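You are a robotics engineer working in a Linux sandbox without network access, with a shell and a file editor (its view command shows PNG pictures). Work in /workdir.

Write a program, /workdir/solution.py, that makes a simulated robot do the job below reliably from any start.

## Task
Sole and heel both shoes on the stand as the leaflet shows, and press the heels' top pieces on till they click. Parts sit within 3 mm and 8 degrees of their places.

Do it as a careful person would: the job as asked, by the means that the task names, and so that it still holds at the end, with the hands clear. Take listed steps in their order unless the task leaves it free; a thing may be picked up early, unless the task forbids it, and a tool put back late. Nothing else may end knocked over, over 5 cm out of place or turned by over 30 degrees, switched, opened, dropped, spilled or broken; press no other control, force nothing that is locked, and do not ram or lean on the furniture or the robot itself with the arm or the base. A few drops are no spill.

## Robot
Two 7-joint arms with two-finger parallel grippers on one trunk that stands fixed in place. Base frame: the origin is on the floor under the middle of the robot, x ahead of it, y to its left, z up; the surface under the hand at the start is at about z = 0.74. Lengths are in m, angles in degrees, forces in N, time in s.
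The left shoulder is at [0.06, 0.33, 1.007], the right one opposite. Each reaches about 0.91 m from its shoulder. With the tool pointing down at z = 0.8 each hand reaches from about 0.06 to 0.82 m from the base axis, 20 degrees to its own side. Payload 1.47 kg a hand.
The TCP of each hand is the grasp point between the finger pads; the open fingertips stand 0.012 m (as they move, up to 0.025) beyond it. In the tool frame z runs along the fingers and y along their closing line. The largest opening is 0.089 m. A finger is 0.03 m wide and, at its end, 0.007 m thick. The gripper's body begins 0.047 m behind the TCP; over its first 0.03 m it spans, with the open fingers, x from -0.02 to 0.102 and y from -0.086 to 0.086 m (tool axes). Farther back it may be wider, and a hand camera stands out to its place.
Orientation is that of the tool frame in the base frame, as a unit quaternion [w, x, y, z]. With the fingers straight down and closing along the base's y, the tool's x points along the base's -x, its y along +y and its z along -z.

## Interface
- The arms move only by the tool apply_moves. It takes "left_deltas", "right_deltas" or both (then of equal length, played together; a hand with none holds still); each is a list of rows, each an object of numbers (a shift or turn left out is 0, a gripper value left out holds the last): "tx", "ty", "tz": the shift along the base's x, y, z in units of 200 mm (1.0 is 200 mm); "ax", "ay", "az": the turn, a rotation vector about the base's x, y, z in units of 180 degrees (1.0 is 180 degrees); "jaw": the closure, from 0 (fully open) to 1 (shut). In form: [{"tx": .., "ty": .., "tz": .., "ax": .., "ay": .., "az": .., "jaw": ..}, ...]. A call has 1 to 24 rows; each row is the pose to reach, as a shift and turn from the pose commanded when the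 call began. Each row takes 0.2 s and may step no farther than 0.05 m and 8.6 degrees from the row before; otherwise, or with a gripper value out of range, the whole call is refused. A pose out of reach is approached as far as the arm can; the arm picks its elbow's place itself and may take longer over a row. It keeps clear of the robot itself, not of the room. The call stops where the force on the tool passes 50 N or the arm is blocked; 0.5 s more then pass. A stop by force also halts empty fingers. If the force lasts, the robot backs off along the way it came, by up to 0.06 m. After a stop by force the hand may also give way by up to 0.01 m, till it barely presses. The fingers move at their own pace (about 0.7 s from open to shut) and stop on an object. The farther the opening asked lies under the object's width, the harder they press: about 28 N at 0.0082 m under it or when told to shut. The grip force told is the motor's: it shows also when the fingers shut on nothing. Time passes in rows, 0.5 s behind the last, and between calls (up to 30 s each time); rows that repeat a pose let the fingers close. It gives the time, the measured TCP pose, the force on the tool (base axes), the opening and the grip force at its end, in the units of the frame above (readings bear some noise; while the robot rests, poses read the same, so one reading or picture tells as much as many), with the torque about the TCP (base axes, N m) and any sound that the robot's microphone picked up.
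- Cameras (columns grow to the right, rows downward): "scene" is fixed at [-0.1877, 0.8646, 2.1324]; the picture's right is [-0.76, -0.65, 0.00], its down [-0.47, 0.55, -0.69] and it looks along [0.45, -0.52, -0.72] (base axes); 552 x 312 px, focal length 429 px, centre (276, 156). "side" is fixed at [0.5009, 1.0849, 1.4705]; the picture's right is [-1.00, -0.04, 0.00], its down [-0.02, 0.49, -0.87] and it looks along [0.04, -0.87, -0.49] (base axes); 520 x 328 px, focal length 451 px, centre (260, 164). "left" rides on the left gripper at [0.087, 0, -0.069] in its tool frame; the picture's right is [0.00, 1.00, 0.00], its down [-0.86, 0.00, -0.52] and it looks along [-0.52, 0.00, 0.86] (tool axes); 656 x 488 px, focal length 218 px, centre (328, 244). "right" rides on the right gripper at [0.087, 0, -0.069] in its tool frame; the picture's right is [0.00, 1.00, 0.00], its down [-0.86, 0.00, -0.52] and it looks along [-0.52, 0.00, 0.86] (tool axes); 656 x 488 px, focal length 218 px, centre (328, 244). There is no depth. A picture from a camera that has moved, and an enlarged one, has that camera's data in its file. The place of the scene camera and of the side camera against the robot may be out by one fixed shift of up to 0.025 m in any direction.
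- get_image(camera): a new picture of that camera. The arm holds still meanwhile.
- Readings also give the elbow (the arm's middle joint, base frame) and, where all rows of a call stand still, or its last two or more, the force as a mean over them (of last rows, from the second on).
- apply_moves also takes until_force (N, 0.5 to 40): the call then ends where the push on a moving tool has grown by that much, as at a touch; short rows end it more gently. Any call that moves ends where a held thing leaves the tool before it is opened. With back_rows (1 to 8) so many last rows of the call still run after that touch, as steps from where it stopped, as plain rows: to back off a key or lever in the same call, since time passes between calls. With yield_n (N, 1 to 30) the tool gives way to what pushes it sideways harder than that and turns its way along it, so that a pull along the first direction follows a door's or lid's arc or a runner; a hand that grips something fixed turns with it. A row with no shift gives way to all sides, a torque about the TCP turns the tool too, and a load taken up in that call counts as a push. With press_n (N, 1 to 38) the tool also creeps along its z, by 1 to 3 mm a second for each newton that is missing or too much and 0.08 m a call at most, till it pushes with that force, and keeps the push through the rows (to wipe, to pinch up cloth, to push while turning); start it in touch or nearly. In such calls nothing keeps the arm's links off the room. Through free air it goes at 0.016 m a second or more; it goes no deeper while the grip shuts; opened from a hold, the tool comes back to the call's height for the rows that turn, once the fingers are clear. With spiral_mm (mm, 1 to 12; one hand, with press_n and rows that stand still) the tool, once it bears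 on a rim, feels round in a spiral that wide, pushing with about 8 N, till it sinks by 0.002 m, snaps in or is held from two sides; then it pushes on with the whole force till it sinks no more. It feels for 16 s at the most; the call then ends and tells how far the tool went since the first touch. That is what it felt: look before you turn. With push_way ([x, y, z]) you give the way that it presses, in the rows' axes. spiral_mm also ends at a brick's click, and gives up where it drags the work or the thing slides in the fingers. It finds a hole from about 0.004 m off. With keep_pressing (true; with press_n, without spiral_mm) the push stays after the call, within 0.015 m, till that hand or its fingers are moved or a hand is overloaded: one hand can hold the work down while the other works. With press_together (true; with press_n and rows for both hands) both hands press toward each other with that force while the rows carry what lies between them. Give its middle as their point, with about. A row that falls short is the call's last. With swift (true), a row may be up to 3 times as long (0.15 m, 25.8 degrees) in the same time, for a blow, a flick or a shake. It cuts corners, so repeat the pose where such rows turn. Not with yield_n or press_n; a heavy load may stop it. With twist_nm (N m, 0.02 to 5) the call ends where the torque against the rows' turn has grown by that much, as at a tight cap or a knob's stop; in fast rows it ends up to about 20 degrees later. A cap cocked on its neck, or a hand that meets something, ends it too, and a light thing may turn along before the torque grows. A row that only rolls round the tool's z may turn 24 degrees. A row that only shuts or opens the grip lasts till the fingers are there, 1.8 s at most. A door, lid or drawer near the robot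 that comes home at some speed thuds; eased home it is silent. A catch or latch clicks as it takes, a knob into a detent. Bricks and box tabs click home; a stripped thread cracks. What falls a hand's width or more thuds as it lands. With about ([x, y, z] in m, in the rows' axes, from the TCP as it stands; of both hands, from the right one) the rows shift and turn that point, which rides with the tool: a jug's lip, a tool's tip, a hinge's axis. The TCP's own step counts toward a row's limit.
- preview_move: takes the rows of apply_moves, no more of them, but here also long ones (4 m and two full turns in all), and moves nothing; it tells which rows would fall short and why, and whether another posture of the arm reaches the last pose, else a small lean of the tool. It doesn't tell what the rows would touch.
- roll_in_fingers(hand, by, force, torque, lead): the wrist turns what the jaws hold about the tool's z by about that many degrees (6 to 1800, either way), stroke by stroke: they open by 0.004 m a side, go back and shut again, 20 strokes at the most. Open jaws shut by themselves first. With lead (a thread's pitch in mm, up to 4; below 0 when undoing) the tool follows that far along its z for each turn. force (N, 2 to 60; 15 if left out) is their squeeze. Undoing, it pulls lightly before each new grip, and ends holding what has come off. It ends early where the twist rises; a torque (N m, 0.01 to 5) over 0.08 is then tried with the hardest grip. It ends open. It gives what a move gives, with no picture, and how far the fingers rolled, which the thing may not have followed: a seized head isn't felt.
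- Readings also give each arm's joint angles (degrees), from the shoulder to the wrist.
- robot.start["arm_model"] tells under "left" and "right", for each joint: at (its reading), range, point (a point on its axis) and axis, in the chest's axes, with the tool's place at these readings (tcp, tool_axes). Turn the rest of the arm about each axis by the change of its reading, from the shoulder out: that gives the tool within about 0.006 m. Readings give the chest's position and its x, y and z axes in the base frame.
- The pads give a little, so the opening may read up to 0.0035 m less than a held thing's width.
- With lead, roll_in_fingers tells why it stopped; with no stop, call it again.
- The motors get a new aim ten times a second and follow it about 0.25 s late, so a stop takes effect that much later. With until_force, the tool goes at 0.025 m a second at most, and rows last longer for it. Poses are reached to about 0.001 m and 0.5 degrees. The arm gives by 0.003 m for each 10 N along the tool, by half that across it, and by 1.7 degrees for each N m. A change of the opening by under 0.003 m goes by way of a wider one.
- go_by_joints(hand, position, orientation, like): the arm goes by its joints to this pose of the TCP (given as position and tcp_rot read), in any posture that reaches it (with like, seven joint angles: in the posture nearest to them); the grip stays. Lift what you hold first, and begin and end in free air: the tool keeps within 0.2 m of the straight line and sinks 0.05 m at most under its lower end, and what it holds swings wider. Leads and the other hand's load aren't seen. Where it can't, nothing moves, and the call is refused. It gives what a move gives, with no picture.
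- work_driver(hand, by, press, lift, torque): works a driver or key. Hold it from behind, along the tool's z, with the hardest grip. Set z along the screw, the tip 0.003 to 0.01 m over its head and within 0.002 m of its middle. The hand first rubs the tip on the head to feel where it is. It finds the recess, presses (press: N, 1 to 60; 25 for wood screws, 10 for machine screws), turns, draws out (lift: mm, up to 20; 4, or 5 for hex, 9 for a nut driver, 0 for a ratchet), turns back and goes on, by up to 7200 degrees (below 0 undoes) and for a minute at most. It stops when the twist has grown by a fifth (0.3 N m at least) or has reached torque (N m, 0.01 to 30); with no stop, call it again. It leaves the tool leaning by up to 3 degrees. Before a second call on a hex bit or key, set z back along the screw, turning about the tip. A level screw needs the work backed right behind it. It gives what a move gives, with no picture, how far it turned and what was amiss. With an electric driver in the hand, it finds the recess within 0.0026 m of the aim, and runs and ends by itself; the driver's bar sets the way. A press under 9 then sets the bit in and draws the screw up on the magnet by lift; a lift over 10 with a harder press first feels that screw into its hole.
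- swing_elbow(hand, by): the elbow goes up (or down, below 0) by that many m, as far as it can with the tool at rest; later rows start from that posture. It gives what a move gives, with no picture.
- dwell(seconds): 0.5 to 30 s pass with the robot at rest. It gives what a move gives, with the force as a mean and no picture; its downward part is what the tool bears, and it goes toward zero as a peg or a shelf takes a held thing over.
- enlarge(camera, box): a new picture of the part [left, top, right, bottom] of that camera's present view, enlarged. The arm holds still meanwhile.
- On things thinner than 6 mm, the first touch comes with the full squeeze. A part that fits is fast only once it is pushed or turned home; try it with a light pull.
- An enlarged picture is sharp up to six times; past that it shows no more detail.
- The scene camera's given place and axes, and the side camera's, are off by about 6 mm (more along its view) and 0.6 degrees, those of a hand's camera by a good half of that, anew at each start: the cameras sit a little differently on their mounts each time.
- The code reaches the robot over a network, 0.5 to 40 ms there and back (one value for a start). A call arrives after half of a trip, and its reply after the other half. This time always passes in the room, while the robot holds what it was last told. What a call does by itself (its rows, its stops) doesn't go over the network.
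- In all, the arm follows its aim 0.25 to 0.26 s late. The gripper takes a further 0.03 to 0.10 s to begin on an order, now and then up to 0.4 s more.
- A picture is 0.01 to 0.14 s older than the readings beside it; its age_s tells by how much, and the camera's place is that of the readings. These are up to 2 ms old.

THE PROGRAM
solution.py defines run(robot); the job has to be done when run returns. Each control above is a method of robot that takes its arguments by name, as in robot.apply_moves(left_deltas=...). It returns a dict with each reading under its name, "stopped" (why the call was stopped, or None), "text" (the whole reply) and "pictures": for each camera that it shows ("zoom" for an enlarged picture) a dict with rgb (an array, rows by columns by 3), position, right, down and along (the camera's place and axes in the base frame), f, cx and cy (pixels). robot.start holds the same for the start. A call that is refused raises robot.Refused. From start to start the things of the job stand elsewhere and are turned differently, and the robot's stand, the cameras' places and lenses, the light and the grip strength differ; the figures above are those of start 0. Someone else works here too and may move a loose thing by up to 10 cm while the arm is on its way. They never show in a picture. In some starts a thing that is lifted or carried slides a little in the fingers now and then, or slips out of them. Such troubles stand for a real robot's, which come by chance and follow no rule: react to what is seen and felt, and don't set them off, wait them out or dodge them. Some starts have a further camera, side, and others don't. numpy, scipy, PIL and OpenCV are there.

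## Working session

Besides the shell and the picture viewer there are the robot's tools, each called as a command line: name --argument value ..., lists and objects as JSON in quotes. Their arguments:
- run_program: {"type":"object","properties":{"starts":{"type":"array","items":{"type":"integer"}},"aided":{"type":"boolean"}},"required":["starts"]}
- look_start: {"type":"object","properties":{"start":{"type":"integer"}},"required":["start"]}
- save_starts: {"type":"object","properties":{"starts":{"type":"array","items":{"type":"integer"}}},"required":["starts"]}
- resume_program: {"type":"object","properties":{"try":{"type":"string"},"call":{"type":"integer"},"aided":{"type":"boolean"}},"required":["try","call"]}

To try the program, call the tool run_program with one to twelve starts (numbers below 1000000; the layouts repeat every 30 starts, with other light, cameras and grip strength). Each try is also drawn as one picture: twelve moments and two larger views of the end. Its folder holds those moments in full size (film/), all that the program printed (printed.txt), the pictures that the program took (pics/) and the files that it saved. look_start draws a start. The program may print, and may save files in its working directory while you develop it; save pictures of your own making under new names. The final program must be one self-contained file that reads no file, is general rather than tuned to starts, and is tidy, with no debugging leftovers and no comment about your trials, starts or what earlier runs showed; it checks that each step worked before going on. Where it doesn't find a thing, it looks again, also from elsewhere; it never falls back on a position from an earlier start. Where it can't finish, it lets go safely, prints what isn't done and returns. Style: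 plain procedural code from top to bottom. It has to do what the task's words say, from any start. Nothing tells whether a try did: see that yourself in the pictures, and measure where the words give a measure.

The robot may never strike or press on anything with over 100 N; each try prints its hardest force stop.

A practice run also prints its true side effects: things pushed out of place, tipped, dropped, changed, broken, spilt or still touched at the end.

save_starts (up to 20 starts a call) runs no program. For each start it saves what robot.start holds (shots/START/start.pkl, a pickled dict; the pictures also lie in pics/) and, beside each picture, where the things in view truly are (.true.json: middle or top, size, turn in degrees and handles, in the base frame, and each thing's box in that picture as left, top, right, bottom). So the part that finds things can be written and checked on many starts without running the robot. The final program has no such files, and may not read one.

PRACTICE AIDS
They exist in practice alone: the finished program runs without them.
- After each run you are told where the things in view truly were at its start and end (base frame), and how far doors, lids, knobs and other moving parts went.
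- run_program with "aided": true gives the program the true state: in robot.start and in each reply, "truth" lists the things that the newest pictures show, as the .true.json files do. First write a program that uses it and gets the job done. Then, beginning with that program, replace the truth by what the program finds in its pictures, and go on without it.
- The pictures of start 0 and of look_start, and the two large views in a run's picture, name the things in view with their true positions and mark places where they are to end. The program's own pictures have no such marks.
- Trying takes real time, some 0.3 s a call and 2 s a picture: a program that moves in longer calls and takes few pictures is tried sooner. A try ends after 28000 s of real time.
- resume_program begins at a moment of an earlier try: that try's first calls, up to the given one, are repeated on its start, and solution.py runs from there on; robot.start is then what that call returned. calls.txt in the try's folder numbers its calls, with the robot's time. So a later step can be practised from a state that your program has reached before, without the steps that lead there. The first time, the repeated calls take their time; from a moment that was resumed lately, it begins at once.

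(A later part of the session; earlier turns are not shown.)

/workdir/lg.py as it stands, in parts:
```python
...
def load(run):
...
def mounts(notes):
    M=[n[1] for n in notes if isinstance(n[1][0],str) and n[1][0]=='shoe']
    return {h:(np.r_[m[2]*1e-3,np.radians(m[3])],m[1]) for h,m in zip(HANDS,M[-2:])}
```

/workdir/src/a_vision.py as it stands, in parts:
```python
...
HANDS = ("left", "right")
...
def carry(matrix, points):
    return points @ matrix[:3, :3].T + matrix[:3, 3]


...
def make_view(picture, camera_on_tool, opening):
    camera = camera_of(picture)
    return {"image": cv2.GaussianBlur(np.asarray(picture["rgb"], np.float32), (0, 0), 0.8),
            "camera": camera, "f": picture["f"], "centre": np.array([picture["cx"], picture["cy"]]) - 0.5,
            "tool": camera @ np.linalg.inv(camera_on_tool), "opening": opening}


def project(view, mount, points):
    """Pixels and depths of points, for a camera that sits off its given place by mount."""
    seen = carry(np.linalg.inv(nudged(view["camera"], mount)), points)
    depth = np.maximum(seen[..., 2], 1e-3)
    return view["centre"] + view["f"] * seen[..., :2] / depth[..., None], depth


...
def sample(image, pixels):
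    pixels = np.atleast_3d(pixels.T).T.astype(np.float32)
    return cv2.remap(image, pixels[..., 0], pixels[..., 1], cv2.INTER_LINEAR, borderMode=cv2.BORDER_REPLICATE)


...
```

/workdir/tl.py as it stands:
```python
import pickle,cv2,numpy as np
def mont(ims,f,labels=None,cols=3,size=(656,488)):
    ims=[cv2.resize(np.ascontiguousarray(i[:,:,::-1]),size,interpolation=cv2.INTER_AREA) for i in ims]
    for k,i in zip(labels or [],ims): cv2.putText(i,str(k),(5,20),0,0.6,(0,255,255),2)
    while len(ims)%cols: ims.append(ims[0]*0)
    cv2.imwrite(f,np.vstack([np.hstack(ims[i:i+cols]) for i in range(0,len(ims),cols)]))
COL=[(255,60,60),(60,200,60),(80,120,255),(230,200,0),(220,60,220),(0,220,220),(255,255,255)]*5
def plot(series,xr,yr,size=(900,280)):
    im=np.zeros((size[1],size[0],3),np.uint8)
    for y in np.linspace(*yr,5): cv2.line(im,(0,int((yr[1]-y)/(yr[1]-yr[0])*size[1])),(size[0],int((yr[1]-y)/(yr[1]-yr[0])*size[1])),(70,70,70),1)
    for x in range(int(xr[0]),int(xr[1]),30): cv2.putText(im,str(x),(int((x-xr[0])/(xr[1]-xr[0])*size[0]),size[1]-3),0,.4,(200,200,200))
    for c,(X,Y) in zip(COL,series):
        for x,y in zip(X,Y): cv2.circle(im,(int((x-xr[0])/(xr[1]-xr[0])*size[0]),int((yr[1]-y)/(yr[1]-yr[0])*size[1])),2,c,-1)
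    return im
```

View /workdir/v/a.png

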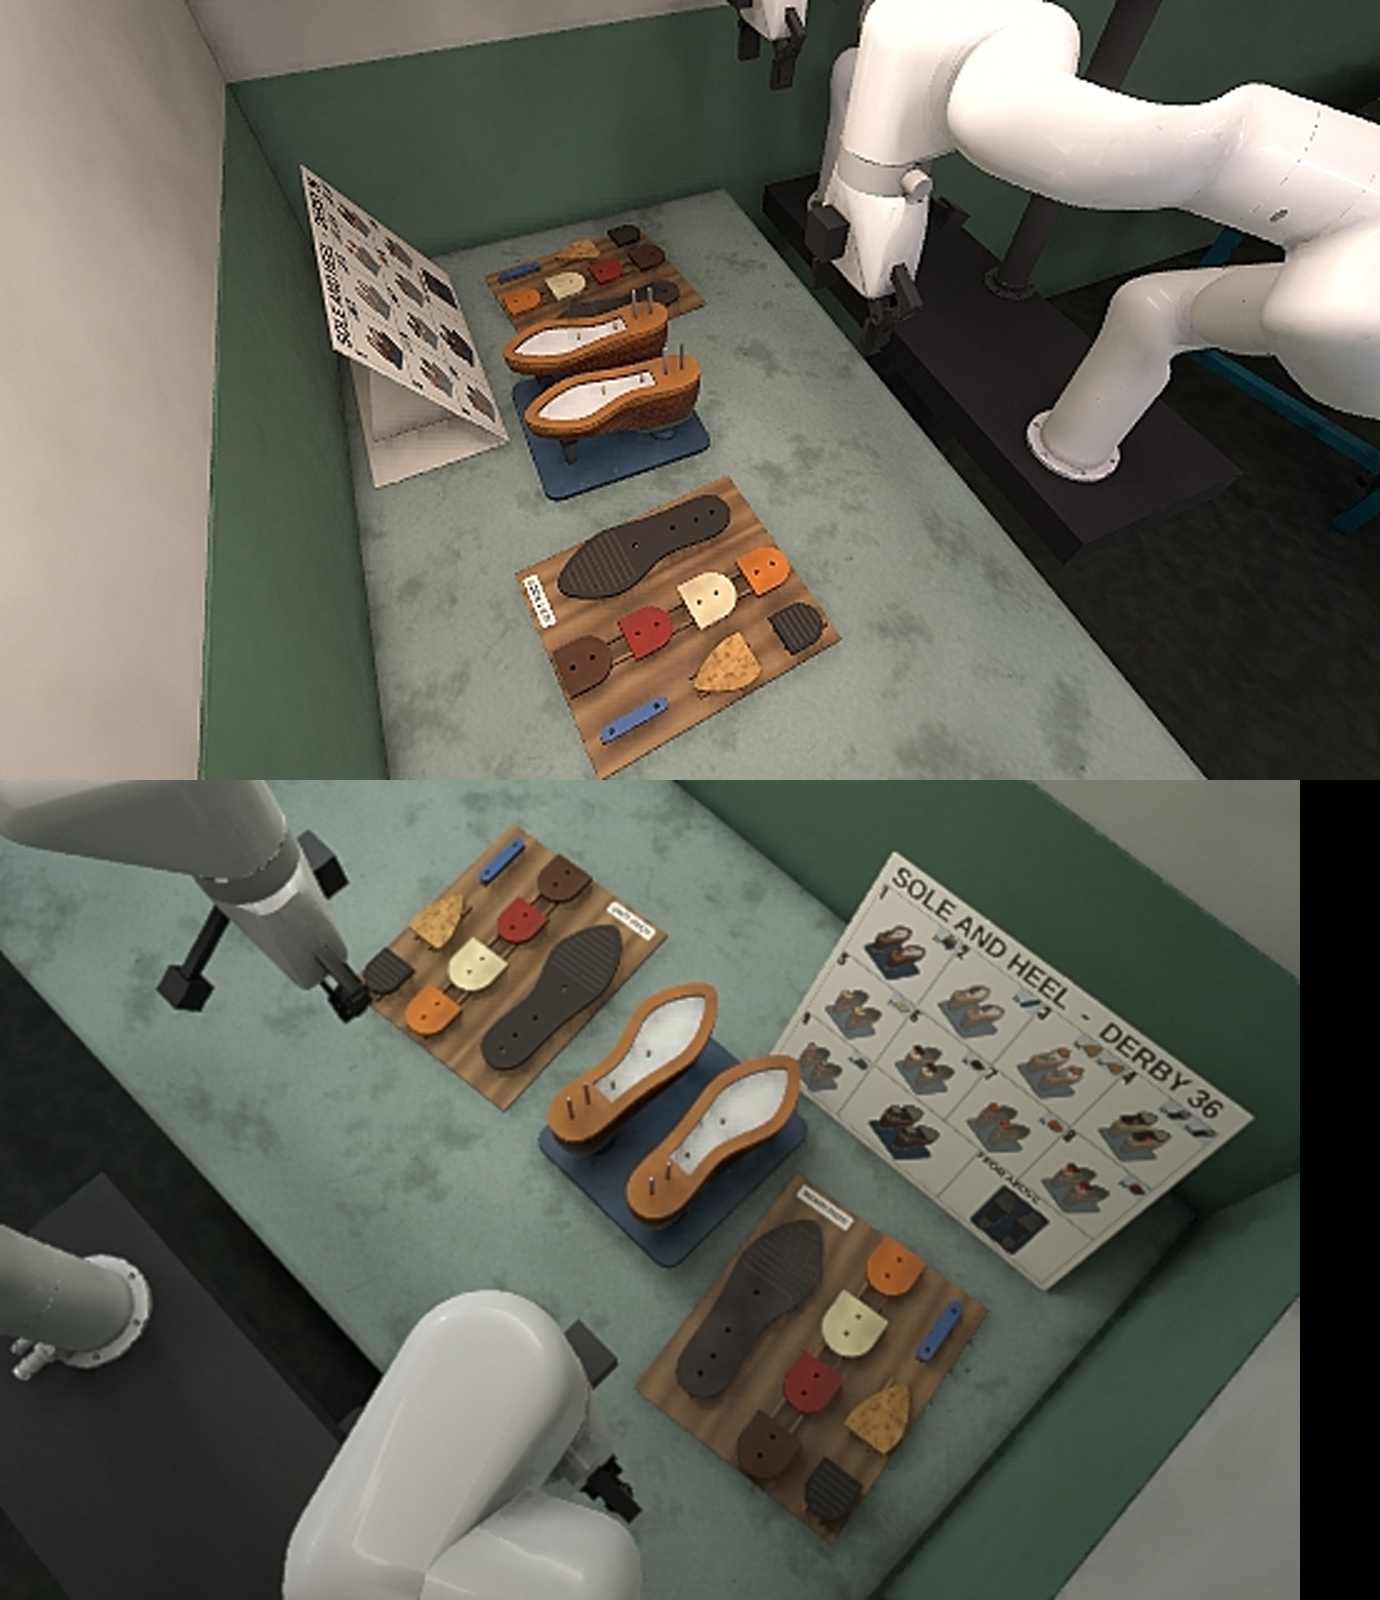

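```bash
cd /workdir; cat > t20.py <<'E'
import pickle,sys,numpy as np,glob
from lg import *
for d in sys.argv[1:]:
    L=pickle.load(open('runs/%s/log.pkl'%d,'rb'))
    seen={}
    print('###',d)
    for e in L:
        if e[0]!='call': continue
        _,n,h,c,a,r=e
        if r.get('stopped') and 'left the tool' in r['stopped']:
            print(n,'DROP',h,r[h+'_position'],r[h+'_grip_width'],r.get('heard'))
        tr=r.get('truth')
        if tr is None: continue
        tr=tr['things'] if isinstance(tr,dict) else tr
        for t in tr:
            p=np.array(t['centre'])
            if p[2]>0.775: continue
            key=t['name']
            old=seen.setdefault(key,[])
            if all(np.linalg.norm(p-q)>0.004 for q in old):
                if n>45 and len(old)>=(1 if 'foot' in key else 2): print(n,h,c,key,p,t['yaw'],t['tilt'],'old',[q.tolist() for q in old])
                old.append(p)
    print(sorted(seen))
E
python3 t20.py 019_start{1,2,3,5,7,8,9,10} | cut -c1-250; sed -n 252,290p runs/019_start5/printed.txt | cut -c1-200
```

```text
### 019_start1
['black heel top piece', 'blue shank', 'brown heel lift', 'cream heel lift', 'left-foot cork filler', 'left-foot treaded outsole', 'orange heel lift', 'red heel lift', 'right-foot cork filler', 'right-foot treaded outsole']
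### 019_start2
394 DROP left [0.5762, 0.2308, 0.9753] 0.0002 thud
394 left apply_moves black heel top piece [0.559 0.365 0.755] 21.0 8 old [[0.567, -0.386, 0.759], [0.509, 0.401, 0.759]]
441 left apply_moves black heel top piece [0.557 0.378 0.754] 20.0 8 old [[0.567, -0.386, 0.759], [0.509, 0.401, 0.759], [0.559, 0.365, 0.755]]
['black heel top piece', 'blue shank', 'brown heel lift', 'cream heel lift', 'left-foot cork filler', 'left-foot treaded outsole', 'orange heel lift', 'red heel lift', 'right-foot cork filler', 'right-foot treaded outsole']
### 019_start3
254 DROP left [0.7887, 0.3565, 0.9757] 0.0 thud
344 DROP right [0.7357, -0.2689, 0.9558] 0.0 None
344 right apply_moves orange heel lift [ 0.766 -0.259  0.755] -23.0 16 old [[0.731, -0.269, 0.758], [0.541, 0.317, 0.758]]
447 DROP left [0.535, 0.3982, 0.8078] 0.0 None
['black heel top piece', 'blue shank', 'brown heel lift', 'cream heel lift', 'left-foot cork filler', 'left-foot treaded outsole', 'orange heel lift', 'red heel lift', 'right-foot cork filler', 'right-foot treaded outsole']
### 019_start5
189 right apply_moves right-foot treaded outsole [ 0.665 -0.301  0.758] 0.0 0 old [[0.665, -0.305, 0.758]]
424 DROP left [0.5584, 0.1318, 0.978] 0.0 thud
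424 left apply_moves black heel top piece [0.588 0.251 0.759] -43.0 0 old [[0.553, -0.488, 0.759], [0.519, 0.34, 0.759]]
['black heel top piece', 'blue shank', 'brown heel lift', 'cream heel lift', 'left-foot cork filler', 'left-foot treaded outsole', 'orange heel lift', 'red heel lift', 'right-foot cork filler', 'right-foot treaded outsole']
### 019_start7
['black heel top piece', 'blue shank', 'brown heel lift', 'cream heel lift', 'left-foot cork filler', 'left-foot treaded outsole', 'orange heel lift', 'red heel lift', 'right-foot cork filler', 'right-foot treaded outsole']
### 019_start8
['black heel top piece', 'blue shank', 'brown heel lift', 'cream heel lift', 'left-foot cork filler', 'left-foot treaded outsole', 'orange heel lift', 'red heel lift', 'right-foot cork filler', 'right-foot treaded outsole']
### 019_start9
['black heel top piece', 'blue shank', 'brown heel lift', 'cream heel lift', 'left-foot cork filler', 'left-foot treaded outsole', 'orange heel lift', 'red heel lift', 'right-foot cork filler', 'right-foot treaded outsole']
### 019_start10
333 DROP right [0.7098, -0.3767, 0.97] 0.0 None
333 right apply_moves orange heel lift [ 0.739 -0.404  0.755] 24.0 17 old [[0.705, -0.378, 0.758], [0.44, 0.275, 0.758]]
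['black heel top piece', 'blue shank', 'brown heel lift', 'cream heel lift', 'left-foot cork filler', 'left-foot treaded outsole', 'orange heel lift', 'red heel lift', 'right-foot cork filler', 'right-foot treaded outsole']
#402 634s   enter False [0.07, -0.19, 7.38] [-0.2, -0.3, -0.2] [-0.01, -0.01, -0.01]
#403 635s   set False [-0.03, 0.41, 0.58] [-2.1, -0.8, 3.2]
#408 641s    truth red heel lift [0.589, -0.144, 0.911] 0 0 [0.906, 0.915]
#408 641s measure [591.5 -143.6 914.8 | -0.1 -0.0 -0.0] 0.9608
#408 641s check [-0.38, 0.33, -0.16] [-0.0, -0.0, -0.15]
#409 644s ===== left top piece
#410 644s found [513.0 348.3 753.7 | 79.7 1.7 0.3]
#413 651s    truth black heel top piece [0.519, 0.34, 0.759] -9 0 [0.754, 0.763]
#413 651s measure [511.8 335.3 745.6 | 80.5 4.0 -7.8] 0.5081
#413 651s AWKWARD
#414 651s found [521.2 339.8 762.1 | -9.3 -0.2 -0.5]
#416 658s    truth black heel top piece [0.519, 0.34, 0.759] -9 0 [0.754, 0.763]
#416 658s measure [521.0 340.2 763.1 | -9.1 -0.0 -0.0] 1
#418 660s    truth black heel top piece [0.519, 0.34, 0.759] -9 0 [0.754, 0.763]
#418 660s measure [521.3 340.2 763.4 | -9.1 -0.0 -0.0] 1
#420 663s   settle [0.43, -0.25, 0.5] False [-0.1, 0.1, -0.3]
#421 665s grip 0.05 0.0499 26.2 [-0.6, 0.7, 0.4] [15.0, 17.9, -15.9, 130.1, 9.0, 33.1, -16.7]
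#424 670s    NEW black heel top piece [0.588, 0.251, 0.759] -43 0
#424 670s TEXT ['heard: thud', 'stopped in row 9 (left hand): the held thing left the tool; the commanded pose is now the measured one']
#424 670s travel stopped in row 9 (left hand): the held thing left the tool; the commanded pose is now the measured one [26.4, 12.1, -5.4, 100.1, 1.4, 67.7, 16.3]
#424 670s NOT PLACED False
#428 676s    truth black heel top piece [0.588, 0.251, 0.759] -43 0 [0.754, 0.763]
#428 676s measure [595.4 -25.4 921.7 | 0.1 -1.7 -0.1] 1
#430 680s found [590.4 248.5 763.5 | -42.9 0.9 -0.4]
#432 684s    truth black heel top piece [0.588, 0.251, 0.759] -43 0 [0.754, 0.763]
#432 684s measure [590.0 248.7 763.2 | -43.4 -0.0 -0.0] 0.9919
#434 686s    truth black heel top piece [0.588, 0.251, 0.759] -43 0 [0.754, 0.763]
#434 686s measure [589.9 248.9 763.4 | -43.4 -0.0 0.0] 1
#436 689s   settle [-0.18, 0.52, -0.57] False [0.4, 0.1, 0.6]
#437 691s grip 0.05 0.05 26.8 [-0.9, 0.0, 2.5] [16.5, 27.5, -8.4, 114.7, 8.6, 36.6, -41.1]
#441 699s travel None [39.2, 33.6, -7.4, 72.3, 2.9, 72.5, 32.1]
#442 699s    truth black heel top piece [0.59, -0.025, 0.941] -1 0 [0.937, 0.946]
#442 699s in hand [0.29, 0.45, 0.26] [-0.03, -0.17, -0.43] 1 0.05 [592.1 -24.6 946.1 | -0.6 -0.1 0.1]
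#444 703s TEXT ['heard: snap']
#444 703s   enter False [-0.25, -0.03, -0.13] [-0.7, -0.4, 0.1] [0.13, -0.1, 0.01]
#449 708s    truth black heel top piece [0.589, -0.025, 0.921] 0 0 [0.916, 0.925]
#449 708s measure [592.1 -24.7 924.8 | -0.2 -0.0 0.0] 1
#449 708s check [0.13, 0.06, -0.38] [0.01, -0.02, -0.15]
#453 716s press 12 [0.58, 0.05, -0.04] [-4.1, 2.7, 11.3] True
```

```bash
cd /workdir; python3 -c "
import pickle,numpy as np
s=pickle.load(open('shots/9/start.pkl','rb'))
m=s['arm_model']['right']
for k,v in m.items(): print(k,np.round(v,4).tolist() if not isinstance(v,str) else v)
print(s['chest position'],s['chest axes'],s['right_elbow'],s['right_joint angles'])
"; cat t16.py | head -40
```

```text
at [32.01, -25.41, -2.28, 111.83, -0.98, 93.56, -150.14]
range [[-175.0, 175.0], [-116.0, 118.0], [-175.0, 175.0], [-3.0, 181.0], [-175.0, 175.0], [-95.0, 178.0], [-175.0, 175.0]]
point [[0.06, -0.33, 0.0], [0.06, -0.33, 0.0], [-0.0466, -0.3966, 0.2646], [-0.0053, -0.3733, 0.2872], [0.2875, -0.2065, 0.3858], [0.2875, -0.2065, 0.3858], [0.3534, -0.1687, 0.2888]]
axis [[0.0, 0.0, 1.0], [-0.53, 0.848, 0.0], [-0.3639, -0.2275, 0.9032], [-0.4991, 0.8664, 0.0171], [0.8654, 0.4973, 0.0622], [-0.4983, 0.867, 0.0001], [0.0, 0.0001, -1.0]]
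from lg import *
exec(open('src/b_robot.py').read())
import glob,re
S=set()
for h,side in (('left',1),('right',-1)):
    arm={'shoulder':np.array([0.06,0.33*side,1.007])}
    sh=SH[h]['cork filler']; print(h,width_of(sh))
    for x in (0.54,0.59,0.64):
        for y in ((-0.025,0.025,0.075) if side>0 else (-0.145,-0.095,-0.045)):
            seat=pose((x,y,0.871))@sh['seat']
            print(x,y,[round(stretch(arm,shifted(seat@grip_on(sh,l),z=0.04)),3) for l in (15,20,25,30,35)])Traceback (most recent call last):
  File "<string>", line 5, in <module>
    for k,v in m.items(): print(k,np.round(v,4).tolist() if not isinstance(v,str) else v)
                                  ~~~~~~~~^^^^^
    return _wrapfunc(a, 'round', decimals=decimals, out=out)
    return _wrapit(obj, method, *args, **kwds)
    result = getattr(arr, method)(*args, **kwds)
numpy._core._exceptions._UFuncOutputCastingError: Cannot cast ufunc 'multiply' output from dtype('float64') to dtype('bool') with casting rule 'same_kind'
```

```bash
cd /workdir; cat > t21.py <<'E'
import pickle,sys,numpy as np,glob
from lg import *
def chain(start,hand,q):
    m=start['arm_model'][hand]; T=np.eye(4); out=[]
    for p,a,at,v in zip(m['point'],m['axis'],m['at'],q):
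        p=np.array(p);a=np.array(a)
        out.append((carry(T,p)+start['chest position'],T[:3,:3]@a))
        S=np.eye(4); S[:3,:3]=Rotation.from_rotvec(a*np.radians(v-at)).as_matrix(); S[:3,3]=p-S[:3,:3]@p
        T=T@S
    return out
if __name__=='__main__':
  d=sys.argv[1]; st=pickle.load(open('shots/%d/start.pkl'%(int(d.split('start')[1])%30),'rb'))
  L=pickle.load(open('runs/%s/log.pkl'%d,'rb'))
  for e in L:
    if e[0]=='call' and e[2]=='right' and e[3]!='enlarge' and e[3]!='get_image':
        _,n,h,c,a,r=e
        if r['right_position'][1]>-0.2: continue
        if not int(sys.argv[2])<=n<=int(sys.argv[3]): continue
        ch=chain(st,'right',r['right_joint angles'])
        el,a4=ch[3]; wr=ch[4][0]
        print(n,c[:5],np.round(r['right_position'],3),r['right_joint angles'],'elb',np.round(el,3),'a4',np.round(a4,2),'wr',np.round(wr,3),'bulge %.3f'%(el-0.12*a4)[1], 'CONTACT' if 'leant' in r['text'] else '')
E
python3 t21.py 019_start9 0 130; python3 t21.py 019_start9 130 500 | awk 'NR%4==0'
```

```text
3 apply [ 0.6   -0.271  1.05 ] [-11.9, -2.6, 18.5, 112.5, -1.7, 50.2, 7.6] elb [ 0.099 -0.321  1.302] a4 [-0.11  0.99 -0.01] wr [ 0.445 -0.282  1.257] bulge -0.440 
41 apply [ 0.6   -0.315  1.05 ] [-15.1, -3.2, 16.6, 113.2, 0.4, 50.1, 1.4] elb [ 0.097 -0.324  1.302] a4 [-0.03  1.   -0.02] wr [ 0.445 -0.316  1.257] bulge -0.444 
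66 apply [ 0.72  -0.362  0.978] [-17.8, 25.1, 17.4, 89.0, -5.5, 49.2, -7.7] elb [ 0.226 -0.367  1.251] a4 [0.03 0.99 0.13] wr [ 0.572 -0.371  1.189] bulge -0.486 CONTACT
67 apply [ 0.72  -0.357  0.946] [-17.1, 26.5, 16.9, 92.2, -6.2, 44.6, -7.1] elb [ 0.232 -0.367  1.247] a4 [0.03 0.99 0.13] wr [ 0.572 -0.367  1.157] bulge -0.486 CONTACT
69 apply [ 0.72  -0.357  0.927] [-11.9, 26.9, 10.5, 94.0, -2.6, 41.5, -9.3] elb [ 0.237 -0.358  1.245] a4 [0.04 1.   0.08] wr [ 0.571 -0.363  1.138] bulge -0.477 CONTACT
71 apply [ 0.719 -0.36   0.864] [-11.6, 31.7, 9.7, 97.2, -3.2, 34.1, -8.9] elb [ 0.256 -0.361  1.229] a4 [0.06 0.99 0.09] wr [ 0.572 -0.366  1.077] bulge -0.481 
73 apply [ 0.719 -0.361  0.813] [-11.5, 36.5, 9.2, 99.0, -3.6, 27.2, -9.2] elb [ 0.273 -0.365  1.212] a4 [0.07 0.99 0.1 ] wr [ 0.57  -0.368  1.024] bulge -0.484 
75 apply [ 0.717 -0.36   0.795] [-11.4, 38.4, 9.2, 99.2, -3.8, 25.4, -9.6] elb [ 0.28  -0.366  1.204] a4 [0.07 0.99 0.1 ] wr [ 0.57  -0.367  1.007] bulge -0.485 
76 apply [ 0.718 -0.36   0.782] [-11.3, 39.9, 8.9, 98.9, -4.0, 24.1, -9.6] elb [ 0.285 -0.367  1.199] a4 [0.08 0.99 0.1 ] wr [ 0.571 -0.369  0.995] bulge -0.486 
77 apply [ 0.718 -0.36   0.782] [-11.0, 39.9, 8.6, 99.0, -3.9, 24.0, -9.0] elb [ 0.285 -0.366  1.198] a4 [0.08 0.99 0.1 ] wr [ 0.57  -0.368  0.994] bulge -0.485 
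78 apply [ 0.718 -0.36   0.812] [-11.3, 36.6, 9.1, 98.9, -3.5, 27.4, -9.1] elb [ 0.274 -0.364  1.211] a4 [0.07 0.99 0.09] wr [ 0.571 -0.367  1.024] bulge -0.483 
79 apply [ 0.718 -0.362  0.976] [-12.3, 24.3, 10.4, 89.4, -1.1, 49.1, -10.0] elb [ 0.226 -0.356  1.253] a4 [0.05 1.   0.07] wr [ 0.571 -0.369  1.188] bulge -0.476 
91 apply [ 0.6   -0.315  1.052] [-2.9, -3.2, 4.5, 113.3, -0.2, 50.0, 1.8] elb [ 0.096 -0.328  1.302] a4 [-0.03  1.   -0.  ] wr [ 0.444 -0.318  1.258] bulge -0.448 
118 apply [ 0.59  -0.378  0.976] [-6.1, -1.3, 0.8, 123.9, 0.4, 37.4, -1.0] elb [ 0.106 -0.334  1.301] a4 [ 0.09  1.   -0.  ] wr [ 0.435 -0.365  1.182] bulge -0.454 
119 apply [ 0.59  -0.377  0.858] [-5.8, 10.3, 0.7, 131.7, 0.2, 18.0, -0.8] elb [ 0.164 -0.34   1.286] a4 [0.09 1.   0.  ] wr [ 0.434 -0.364  1.064] bulge -0.459 
121 apply [ 0.591 -0.378  0.81 ] [-5.9, 17.2, 0.7, 132.4, 0.3, 10.3, -1.1] elb [ 0.196 -0.343  1.271] a4 [0.09 1.   0.  ] wr [ 0.435 -0.364  1.015] bulge -0.463 
123 apply [ 0.591 -0.378  0.79 ] [-5.9, 20.1, 0.6, 132.4, 0.2, 7.4, -1.1] elb [ 0.209 -0.345  1.264] a4 [0.09 1.   0.  ] wr [ 0.435 -0.365  0.996] bulge -0.464 
124 apply [ 0.591 -0.378  0.778] [-5.8, 22.0, 0.6, 132.3, 0.2, 5.7, -1.0] elb [ 0.218 -0.345  1.259] a4 [0.09 1.   0.  ] wr [ 0.435 -0.364  0.984] bulge -0.465 
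125 apply [ 0.591 -0.378  0.778] [-6.4, 22.0, 1.2, 132.3, 0.3, 5.7, -1.7] elb [ 0.218 -0.347  1.259] a4 [0.09 1.   0.01] wr [ 0.435 -0.365  0.984] bulge -0.466 
126 apply [ 0.591 -0.377  0.809] [-6.3, 17.3, 1.2, 132.4, 0.3, 10.2, -1.6] elb [ 0.197 -0.344  1.271] a4 [0.09 1.   0.01] wr [ 0.435 -0.364  1.015] bulge -0.464 
127 apply [ 0.592 -0.377  0.976] [-6.4, -1.0, 1.2, 123.7, 0.7, 37.3, -1.7] elb [ 0.107 -0.334  1.301] a4 [ 0.09  1.   -0.  ] wr [ 0.436 -0.364  1.181] bulge -0.454 
222 apply [ 0.656 -0.287  0.857] [-2.0, 23.1, 6.4, 109.9, -3.1, 33.9, -1.4] elb [ 0.223 -0.33   1.256] a4 [-0.07  1.    0.04] wr [ 0.526 -0.302  1.08 ] bulge -0.449 
228 apply [ 0.656 -0.287  0.778] [-1.6, 31.8, 5.6, 111.5, -4.2, 23.3, -1.2] elb [ 0.259 -0.33   1.228] a4 [-0.06  1.    0.05] wr [ 0.525 -0.304  1.001] bulge -0.450 
269 apply [ 0.49  -0.308  0.977] [-0.1, -7.7, 3.0, 123.8, 0.2, 63.9, -4.4] elb [ 0.073 -0.327  1.304] a4 [-0.05  1.   -0.01] wr [ 0.414 -0.311  1.223] bulge -0.447 
275 apply [ 0.492 -0.308  0.775] [0.3, 13.4, 2.6, 136.8, -1.6, 29.9, -3.5] elb [ 0.179 -0.327  1.28 ] a4 [-0.05  1.    0.01] wr [ 0.416 -0.313  1.021] bulge -0.447 
291 apply [ 0.6   -0.314  1.051] [-2.2, -3.1, 4.0, 113.2, -0.6, 50.1, 2.1] elb [ 0.097 -0.328  1.302] a4 [-0.03  1.   -0.  ] wr [ 0.445 -0.317  1.257] bulge -0.448 
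322 apply [ 0.736 -0.277  0.79 ] [0.8, 41.8, 4.1, 93.4, -3.2, 27.1, -1.3] elb [ 0.294 -0.323  1.191] a4 [-0.07  1.    0.05] wr [ 0.59  -0.294  1.003] bulge -0.443 
326 apply [ 0.735 -0.276  0.976] [0.4, 27.9, 5.1, 83.8, -1.8, 50.8, -1.9] elb [ 0.243 -0.324  1.241] a4 [-0.09  1.    0.04] wr [ 0.589 -0.292  1.187] bulge -0.444 
370 apply [ 0.572 -0.298  0.788] [3.6, 23.3, 0.0, 118.3, -0.4, 38.4, -4.0] elb [ 0.224 -0.32   1.255] a4 [-0.06  1.    0.  ] wr [ 0.497 -0.303  1.035] bulge -0.439 
374 apply [ 0.573 -0.296  0.976] [3.4, 8.2, 0.4, 105.5, -0.1, 66.4, -4.0] elb [ 0.154 -0.324  1.29 ] a4 [-0.07  1.    0.  ] wr [ 0.498 -0.301  1.223] bulge -0.444 
425 apply [ 0.505 -0.388  0.806] [-1.2, 11.6, -6.1, 132.3, 1.8, 36.5, -16.0] elb [ 0.17  -0.338  1.284] a4 [ 0.13  0.99 -0.02] wr [ 0.432 -0.376  1.053] bulge -0.457 
430 apply [ 0.504 -0.388  0.807] [-1.5, 11.0, -5.9, 132.9, 2.0, 36.1, -16.8] elb [ 0.167 -0.338  1.285] a4 [ 0.13  0.99 -0.02] wr [ 0.429 -0.376  1.054] bulge -0.457 
```

```bash
cd /workdir; python3 -c "
import pickle,numpy as np
for i in range(30):
    s=pickle.load(open('shots/%d/start.pkl'%i,'rb'))
    print(i,{k:np.round(p['position'],2).tolist() for k,p in s['pictures'].items() if k in('scene','side')},np.round(s['chest position'],3))
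"; python3 -c "
from tl import *
import glob
fs=sorted(glob.glob('runs/019_start9/film/*.png'))
print(cv2.imread(fs[0]).shape)
mont([cv2.imread(fs[i])[...,::-1] for i in (1,3,4,5)],'v/a.png',[1,3,4,5],2,(800,560))"
```

```text
0 {'scene': [-0.19, 0.86, 2.13], 'side': [0.5, 1.08, 1.47]} [-0.    -0.     1.007]
1 {'scene': [0.16, 1.05, 1.69], 'side': [-0.29, 1.46, 1.4]} [-0.     0.     1.007]
2 {'scene': [-0.21, 0.69, 2.29], 'side': [0.12, 0.76, 1.29]} [ 0.    -0.     1.007]
3 {'scene': [0.62, 0.62, 1.69], 'side': [0.35, -0.2, 1.85]} [ 0.    -0.     1.007]
4 {'scene': [0.73, 0.56, 1.64], 'side': [0.09, 0.71, 1.33]} [-0.     0.     1.007]
5 {'scene': [-0.03, 0.5, 2.0], 'side': [-0.0, 1.03, 1.45]} [0.    0.    1.007]
6 {'scene': [0.17, 0.51, 1.73], 'side': [0.15, 0.88, 1.25]} [-0.     0.     1.007]
7 {'scene': [0.32, 0.75, 1.52], 'side': [-0.23, 0.97, 1.36]} [0.    0.    1.007]
8 {'scene': [0.22, 0.72, 1.41], 'side': [0.05, 1.49, 1.52]} [ 0.    -0.     1.007]
9 {'scene': [0.82, 0.68, 1.57], 'side': [0.36, -0.24, 1.82]} [-0.    -0.     1.007]
10 {'scene': [0.56, 0.65, 1.62], 'side': [0.08, 0.81, 1.13]} [0.    0.    1.007]
11 {'scene': [0.66, 0.74, 1.53], 'side': [0.07, 0.78, 1.28]} [-0.    -0.     1.007]
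12 {'scene': [0.73, 0.69, 1.6], 'side': [0.3, -0.12, 1.9]} [0.    0.    1.007]
13 {'scene': [0.73, 0.81, 1.41], 'side': [0.33, -0.14, 1.86]} [ 0.    -0.     1.007]
14 {'scene': [0.58, 0.6, 1.61], 'side': [0.31, -0.24, 1.8]} [ 0.    -0.     1.007]
15 {'scene': [0.92, 0.51, 1.66], 'side': [0.31, 0.27, 1.83]} [0.    0.    1.007]
16 {'scene': [0.85, 0.69, 1.53], 'side': [0.29, 0.87, 1.24]} [0.    0.    1.007]
17 {'scene': [0.8, 0.88, 1.62], 'side': [0.08, 0.9, 1.35]} [-0.     0.     1.007]
18 {'scene': [0.29, 0.66, 1.58], 'side': [0.1, 1.16, 1.3]} [ 0.    -0.     1.007]
19 {'scene': [0.79, 0.78, 1.62], 'side': [-0.06, 0.81, 1.1]} [-0.     0.     1.007]
20 {'scene': [0.05, 1.3, 1.9], 'side': [0.18, 0.81, 1.21]} [ 0.    -0.     1.007]
21 {'scene': [0.12, -0.37, 1.71], 'side': [-0.06, 0.78, 1.32]} [-0.    -0.     1.007]
22 {'scene': [0.22, 0.56, 1.77], 'side': [0.16, 0.98, 1.13]} [0.    0.    1.007]
23 {'scene': [0.84, 0.91, 1.52], 'side': [0.01, 0.91, 1.22]} [-0.     0.     1.007]
24 {'scene': [0.07, 0.86, 1.72], 'side': [-0.02, 0.65, 1.12]} [ 0.    -0.     1.007]
25 {'scene': [-0.07, 0.88, 2.23], 'side': [-0.44, 1.86, 1.44]} [ 0.    -0.     1.007]
26 {'scene': [0.32, 0.73, 1.43], 'side': [-0.08, 1.39, 1.58]} [ 0.    -0.     1.007]
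27 {'scene': [0.27, 0.79, 1.41], 'side': [0.12, 1.52, 1.61]} [ 0.    -0.     1.007]
28 {'scene': [0.62, 0.57, 1.63], 'side': [0.27, 0.78, 1.22]} [-0.     0.     1.007]
29 {'scene': [0.49, 0.84, 1.89], 'side': [0.17, 0.74, 1.34]} [-0.     0.     1.007]
(400, 640, 3)
```

View /workdir/v/a.png

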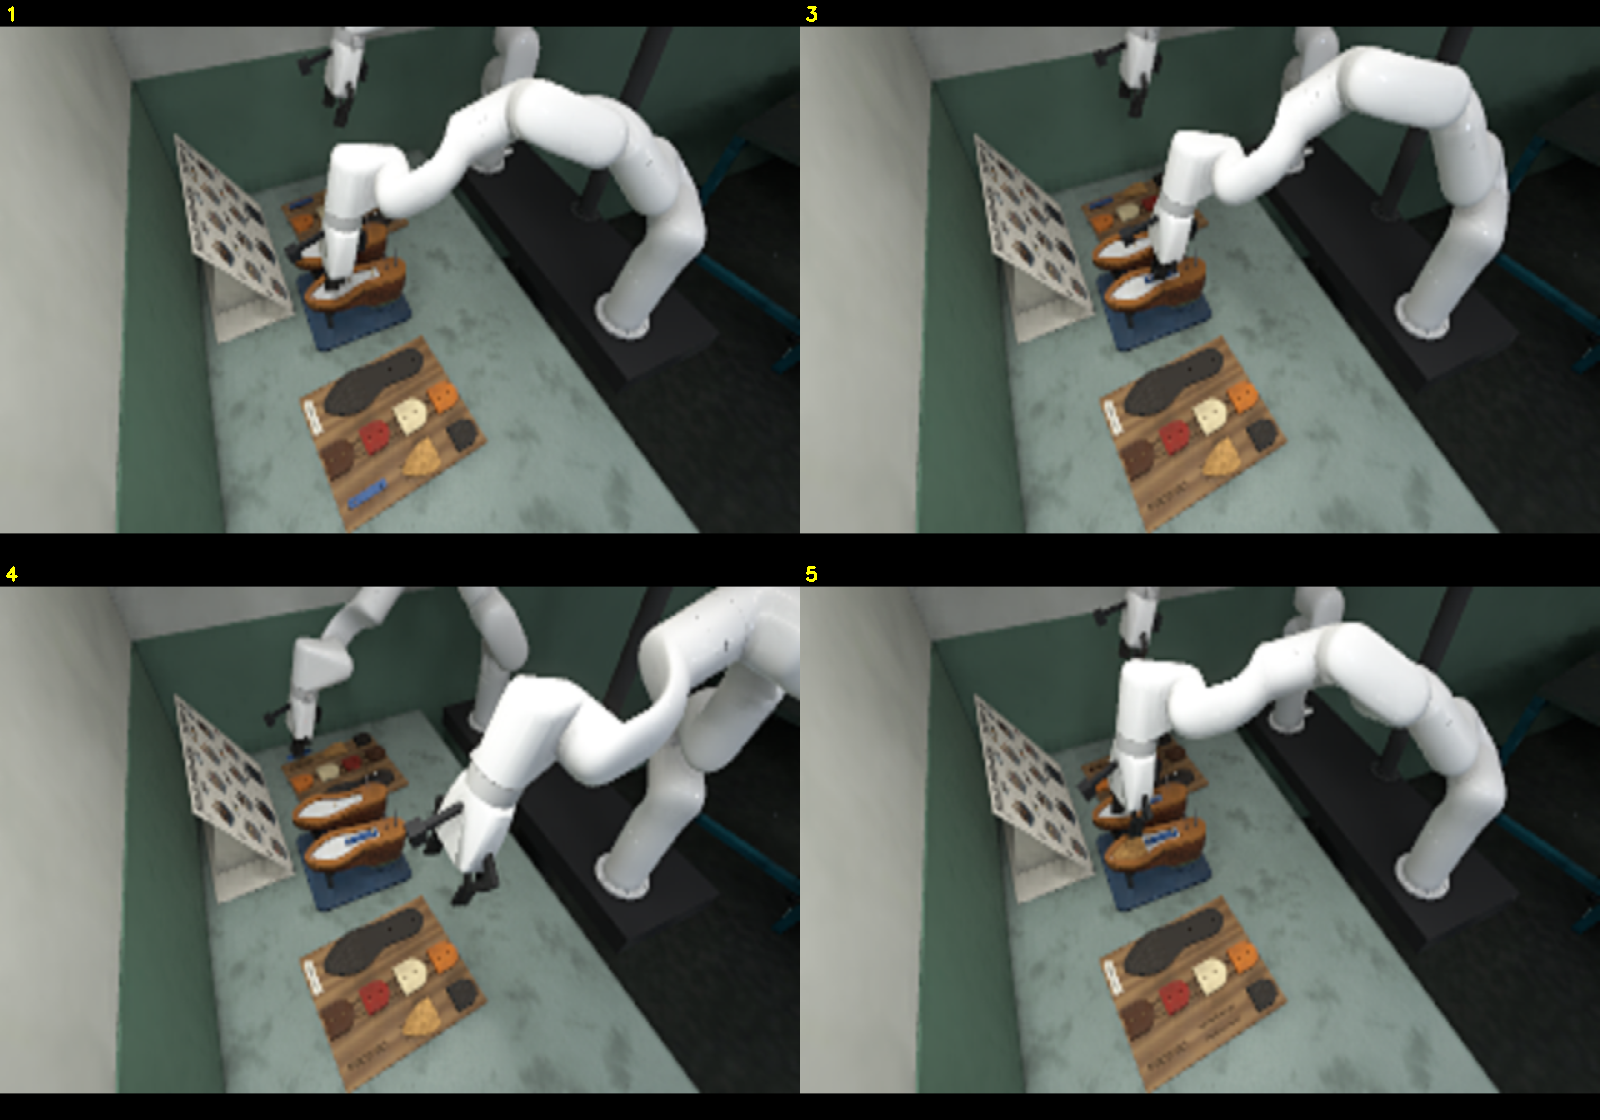

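```bash
cd /workdir; python3 -c "
import json
d=json.load(open('shots/9/pics/000_scene.true.json'))
print(type(d), d.keys() if isinstance(d,dict) else d[0])
if isinstance(d,dict):
  for k,v in d.items():
    print(k, str(v)[:600])
"; grep -h " shoe \[" runs/019_*/printed.txt | cut -c1-70; ls runs | tail -30; ls *.py
```

```text
<class 'dict'> dict_keys(['time_s', 'things'])
time_s 0.0
things [{'name': 'blue shank', 'centre': [0.718, -0.36, 0.757], 'size': [0.078, 0.015, 0.006], 'yaw': 7.0, 'tilt': 0, 'foot_top_z': [0.754, 0.76], 'box': [199, 105, 216, 113]}, {'name': 'right-foot cork filler', 'centre': [0.607, -0.375, 0.757], 'size': [0.077, 0.056, 0.006], 'yaw': 7.0, 'tilt': 0, 'foot_top_z': [0.754, 0.76], 'box': [223, 96, 240, 104]}, {'name': 'right-foot treaded outsole', 'centre': [0.59, -0.192, 0.758], 'size': [0.244, 0.088, 0.008], 'yaw': 7.0, 'tilt': 0, 'foot_top_z': [0.754, 0.762], 'box': [222, 112, 272, 128]}, {'name': 'cream heel lift', 'centre': [0.648, -0.287, 0.758], '
#20 39s shoe [590.3 75.3 871.0 | -0.0 -0.0 -0.0] [0.2, -0.03, -8.9] [0
#39 73s shoe [589.8 -44.9 871.2 | 0.1 -0.0 -0.0] [3.37, -4.28, 3.87] [
#20 40s shoe [539.9 25.4 871.2 | -0.1 0.0 -0.0] [2.61, -0.96, -2.67] [
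#39 74s shoe [540.5 -94.6 871.1 | 0.1 -0.0 0.0] [1.42, -2.34, -1.4] [-
#20 37s shoe [640.1 75.7 871.1 | -0.1 0.0 -0.0] [1.53, 2.83, -4.19] [-
#39 71s shoe [640.6 -44.2 871.0 | -0.1 -0.0 0.0] [-2.81, 3.83, 4.56] [
#20 38s shoe [539.6 75.3 871.2 | 0.1 -0.0 -0.0] [-1.46, 0.37, -9.27] [
#39 72s shoe [540.2 -44.5 871.1 | 0.1 -0.0 0.0] [1.16, 1.64, -7.88] [0
#20 39s shoe [590.0 -24.8 871.2 | -0.0 0.0 -0.0] [0.87, 0.77, -0.31] [
#39 72s shoe [589.9 -144.0 871.0 | 0.1 -0.0 0.0] [-2.98, -2.1, -0.56] 
#20 38s shoe [590.2 74.8 871.2 | -0.1 -0.0 -0.0] [2.27, 0.58, 2.48] [0
#39 72s shoe [589.6 -44.8 870.8 | 0.0 -0.0 0.0] [0.3, 3.85, -0.22] [-0
#20 39s shoe [540.1 76.0 871.2 | -0.0 -0.0 0.0] [1.13, -0.41, -1.98] [
#39 72s shoe [540.6 -44.3 871.0 | 0.1 -0.0 -0.0] [1.0, 0.4, 3.28] [0.4
#20 38s shoe [590.4 75.4 871.0 | 0.0 0.0 -0.0] [-1.17, 1.75, -2.1] [0.
#39 72s shoe [590.4 -44.9 870.9 | 0.1 0.0 -0.0] [-0.83, -1.41, 3.11] [
003_start6
004_start6
005_start6
006_start6
007_start6
008_start6
009_start6
010_start6
011_start6
012_start6
013_start6
014_start6
015_start6
016_start6
017_start6
018_start1
018_start2
018_start3
018_start5
019_start1
019_start10
019_start2
019_start3
019_start5
019_start7
019_start8
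019_start9
ba0.py
base.py
g1.py
g2.py
g3.py
g4.py
lg.py
mont.py
old_b1.py
solution.py
t1.py
t10.py
t11.py
t12.py
t13.py
t14.py
t15.py
t16.py
t2.py
t20.py
t21.py
t3.py
t4.py
t5.py
t6.py
t7.py
t8.py
t9.py
tl.py
```

```bash
cd /workdir; cat > t22.py <<'E'
from lg import *
ims=[]
for s in (1,10,2,3,5,7,8,9):
    views,notes,calls=load('019_start%d'%s); M=mounts(notes)
    mid=(M['left'][1][:3,3]+M['right'][1][:3,3])/2
    X=np.arange(0.45,-0.35,-0.002); Y=np.arange(0.62,-0.58,-0.002)
    G=np.dstack([np.tile(X[:,None],(1,len(Y)))+mid[0],np.tile(Y[None],(len(X),1))+mid[1],np.full((len(X),len(Y)),0.74)])
    out=np.zeros(G.shape,np.float32)
    for h in HANDS:
        n=[n for n in views if n>40 and calls[n][1]=='get_image' and calls[n][0]==h][0]
        v=views[n]; px,_=project(v,M[h][0],G); im=sample(v['rgb'].astype(np.float32),px)
        m=(G[...,1]>mid[1]) if h=='left' else (G[...,1]<=mid[1])
        out[m]=im[m]
    out=np.clip(out*150/np.percentile(out,80),0,255).astype(np.uint8)
    for x in (-.3,-.2,-.1,0,.1,.2,.3,.4):
        r=int((0.45-x)/0.002); out[r,::4]=(0,255,255); cv2.putText(out,str(x),(0,r),0,.4,(255,255,0))
    for y in np.arange(-.5,.61,.1):
        c=int((0.62-y)/0.002); out[::4,c]=(0,255,255); cv2.putText(out,'%.1f'%y,(c,395),0,.4,(255,255,0))
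    ims.append(out)
mont(ims,'v/a.png',(1,10,2,3,5,7,8,9),3,(600,400))
E
python3 t22.py
```

```text
(no output)
```

View /workdir/v/a.png

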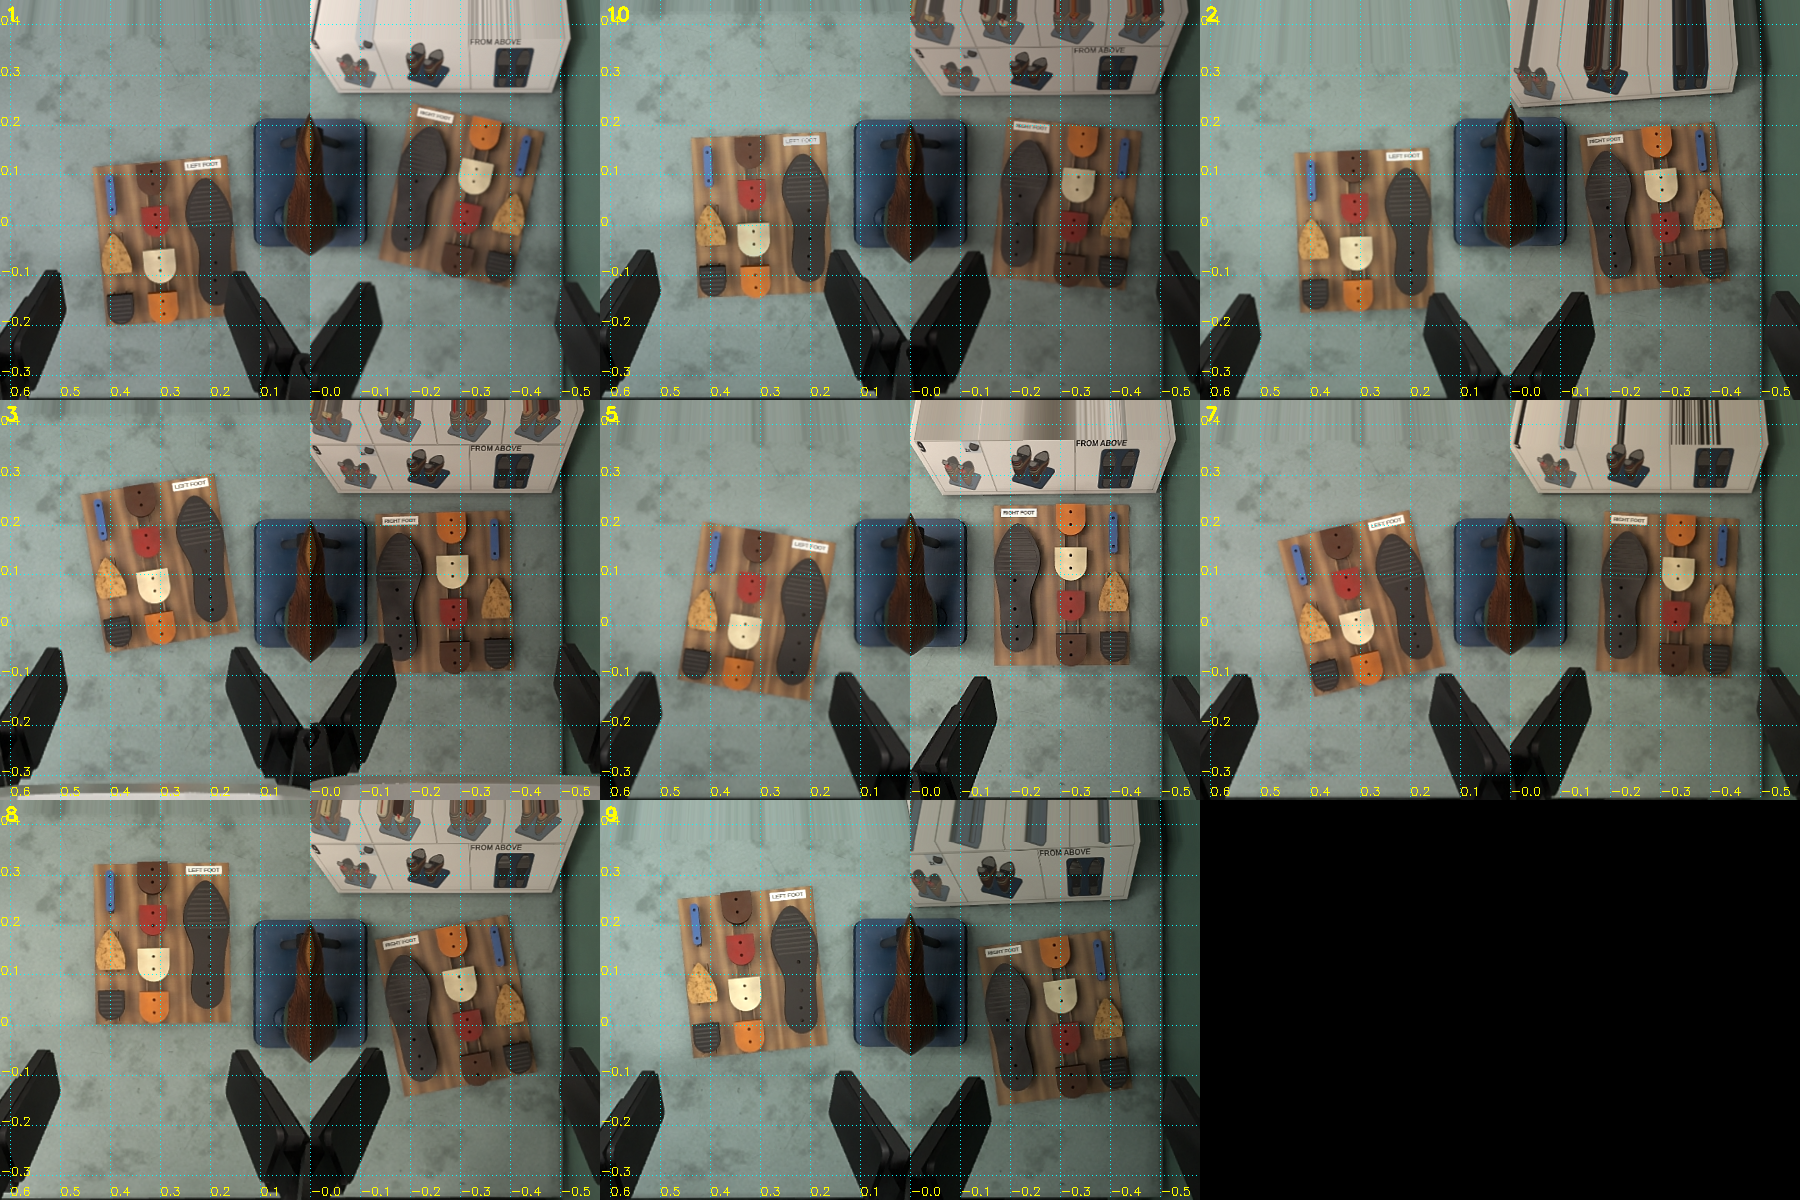

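```bash
cd /workdir; cat > t23.py <<'E'
from lg import *
import pickle
ims=[]
for s,mid,cam in ((9,(0.59,0.015),'side'),(3,(0.54,0.015),'side'),(2,(0.64,0.015),'scene'),(5,(0.59,-0.085),'scene')):
    p=pickle.load(open('shots/%d/start.pkl'%s,'rb'))['pictures'][cam]
    v=make_view(p,np.eye(4),0.089)
    X=np.arange(0.55,-0.55,-0.002); Y=np.arange(0.9,-0.6,-0.002)
    G=np.dstack([np.tile(X[:,None],(1,len(Y)))+mid[0],np.tile(Y[None],(len(X),1))+mid[1],np.full((len(X),len(Y)),0.74)])
    out=sample(np.asarray(p['rgb'],np.float32),project(v,np.zeros(6),G)[0])
    out=np.clip(out*150/np.percentile(out,70),0,255).astype(np.uint8)
    for x in np.arange(-.5,.51,.1):
        r=int((0.55-x)/0.002); out[r,::4]=(0,255,255); cv2.putText(out,'%.1f'%x,(0,r),0,.4,(255,255,0))
    for y in np.arange(-.5,.81,.1):
        c=int((0.9-y)/0.002); out[::4,c]=(0,255,255); cv2.putText(out,'%.1f'%y,(c,545),0,.4,(255,255,0))
    ims.append(out)
views,notes,calls=load('019_start9')
for h in HANDS:
    n=[n for n in views if n>40 and calls[n][1]=='get_image' and calls[n][0]==h][0]; ims.append(views[n]['rgb'])
mont(ims,'v/a.png',(9,3,2,5,'l','r'),2,(750,550))
E
python3 t23.py
```

```text
(no output)
```

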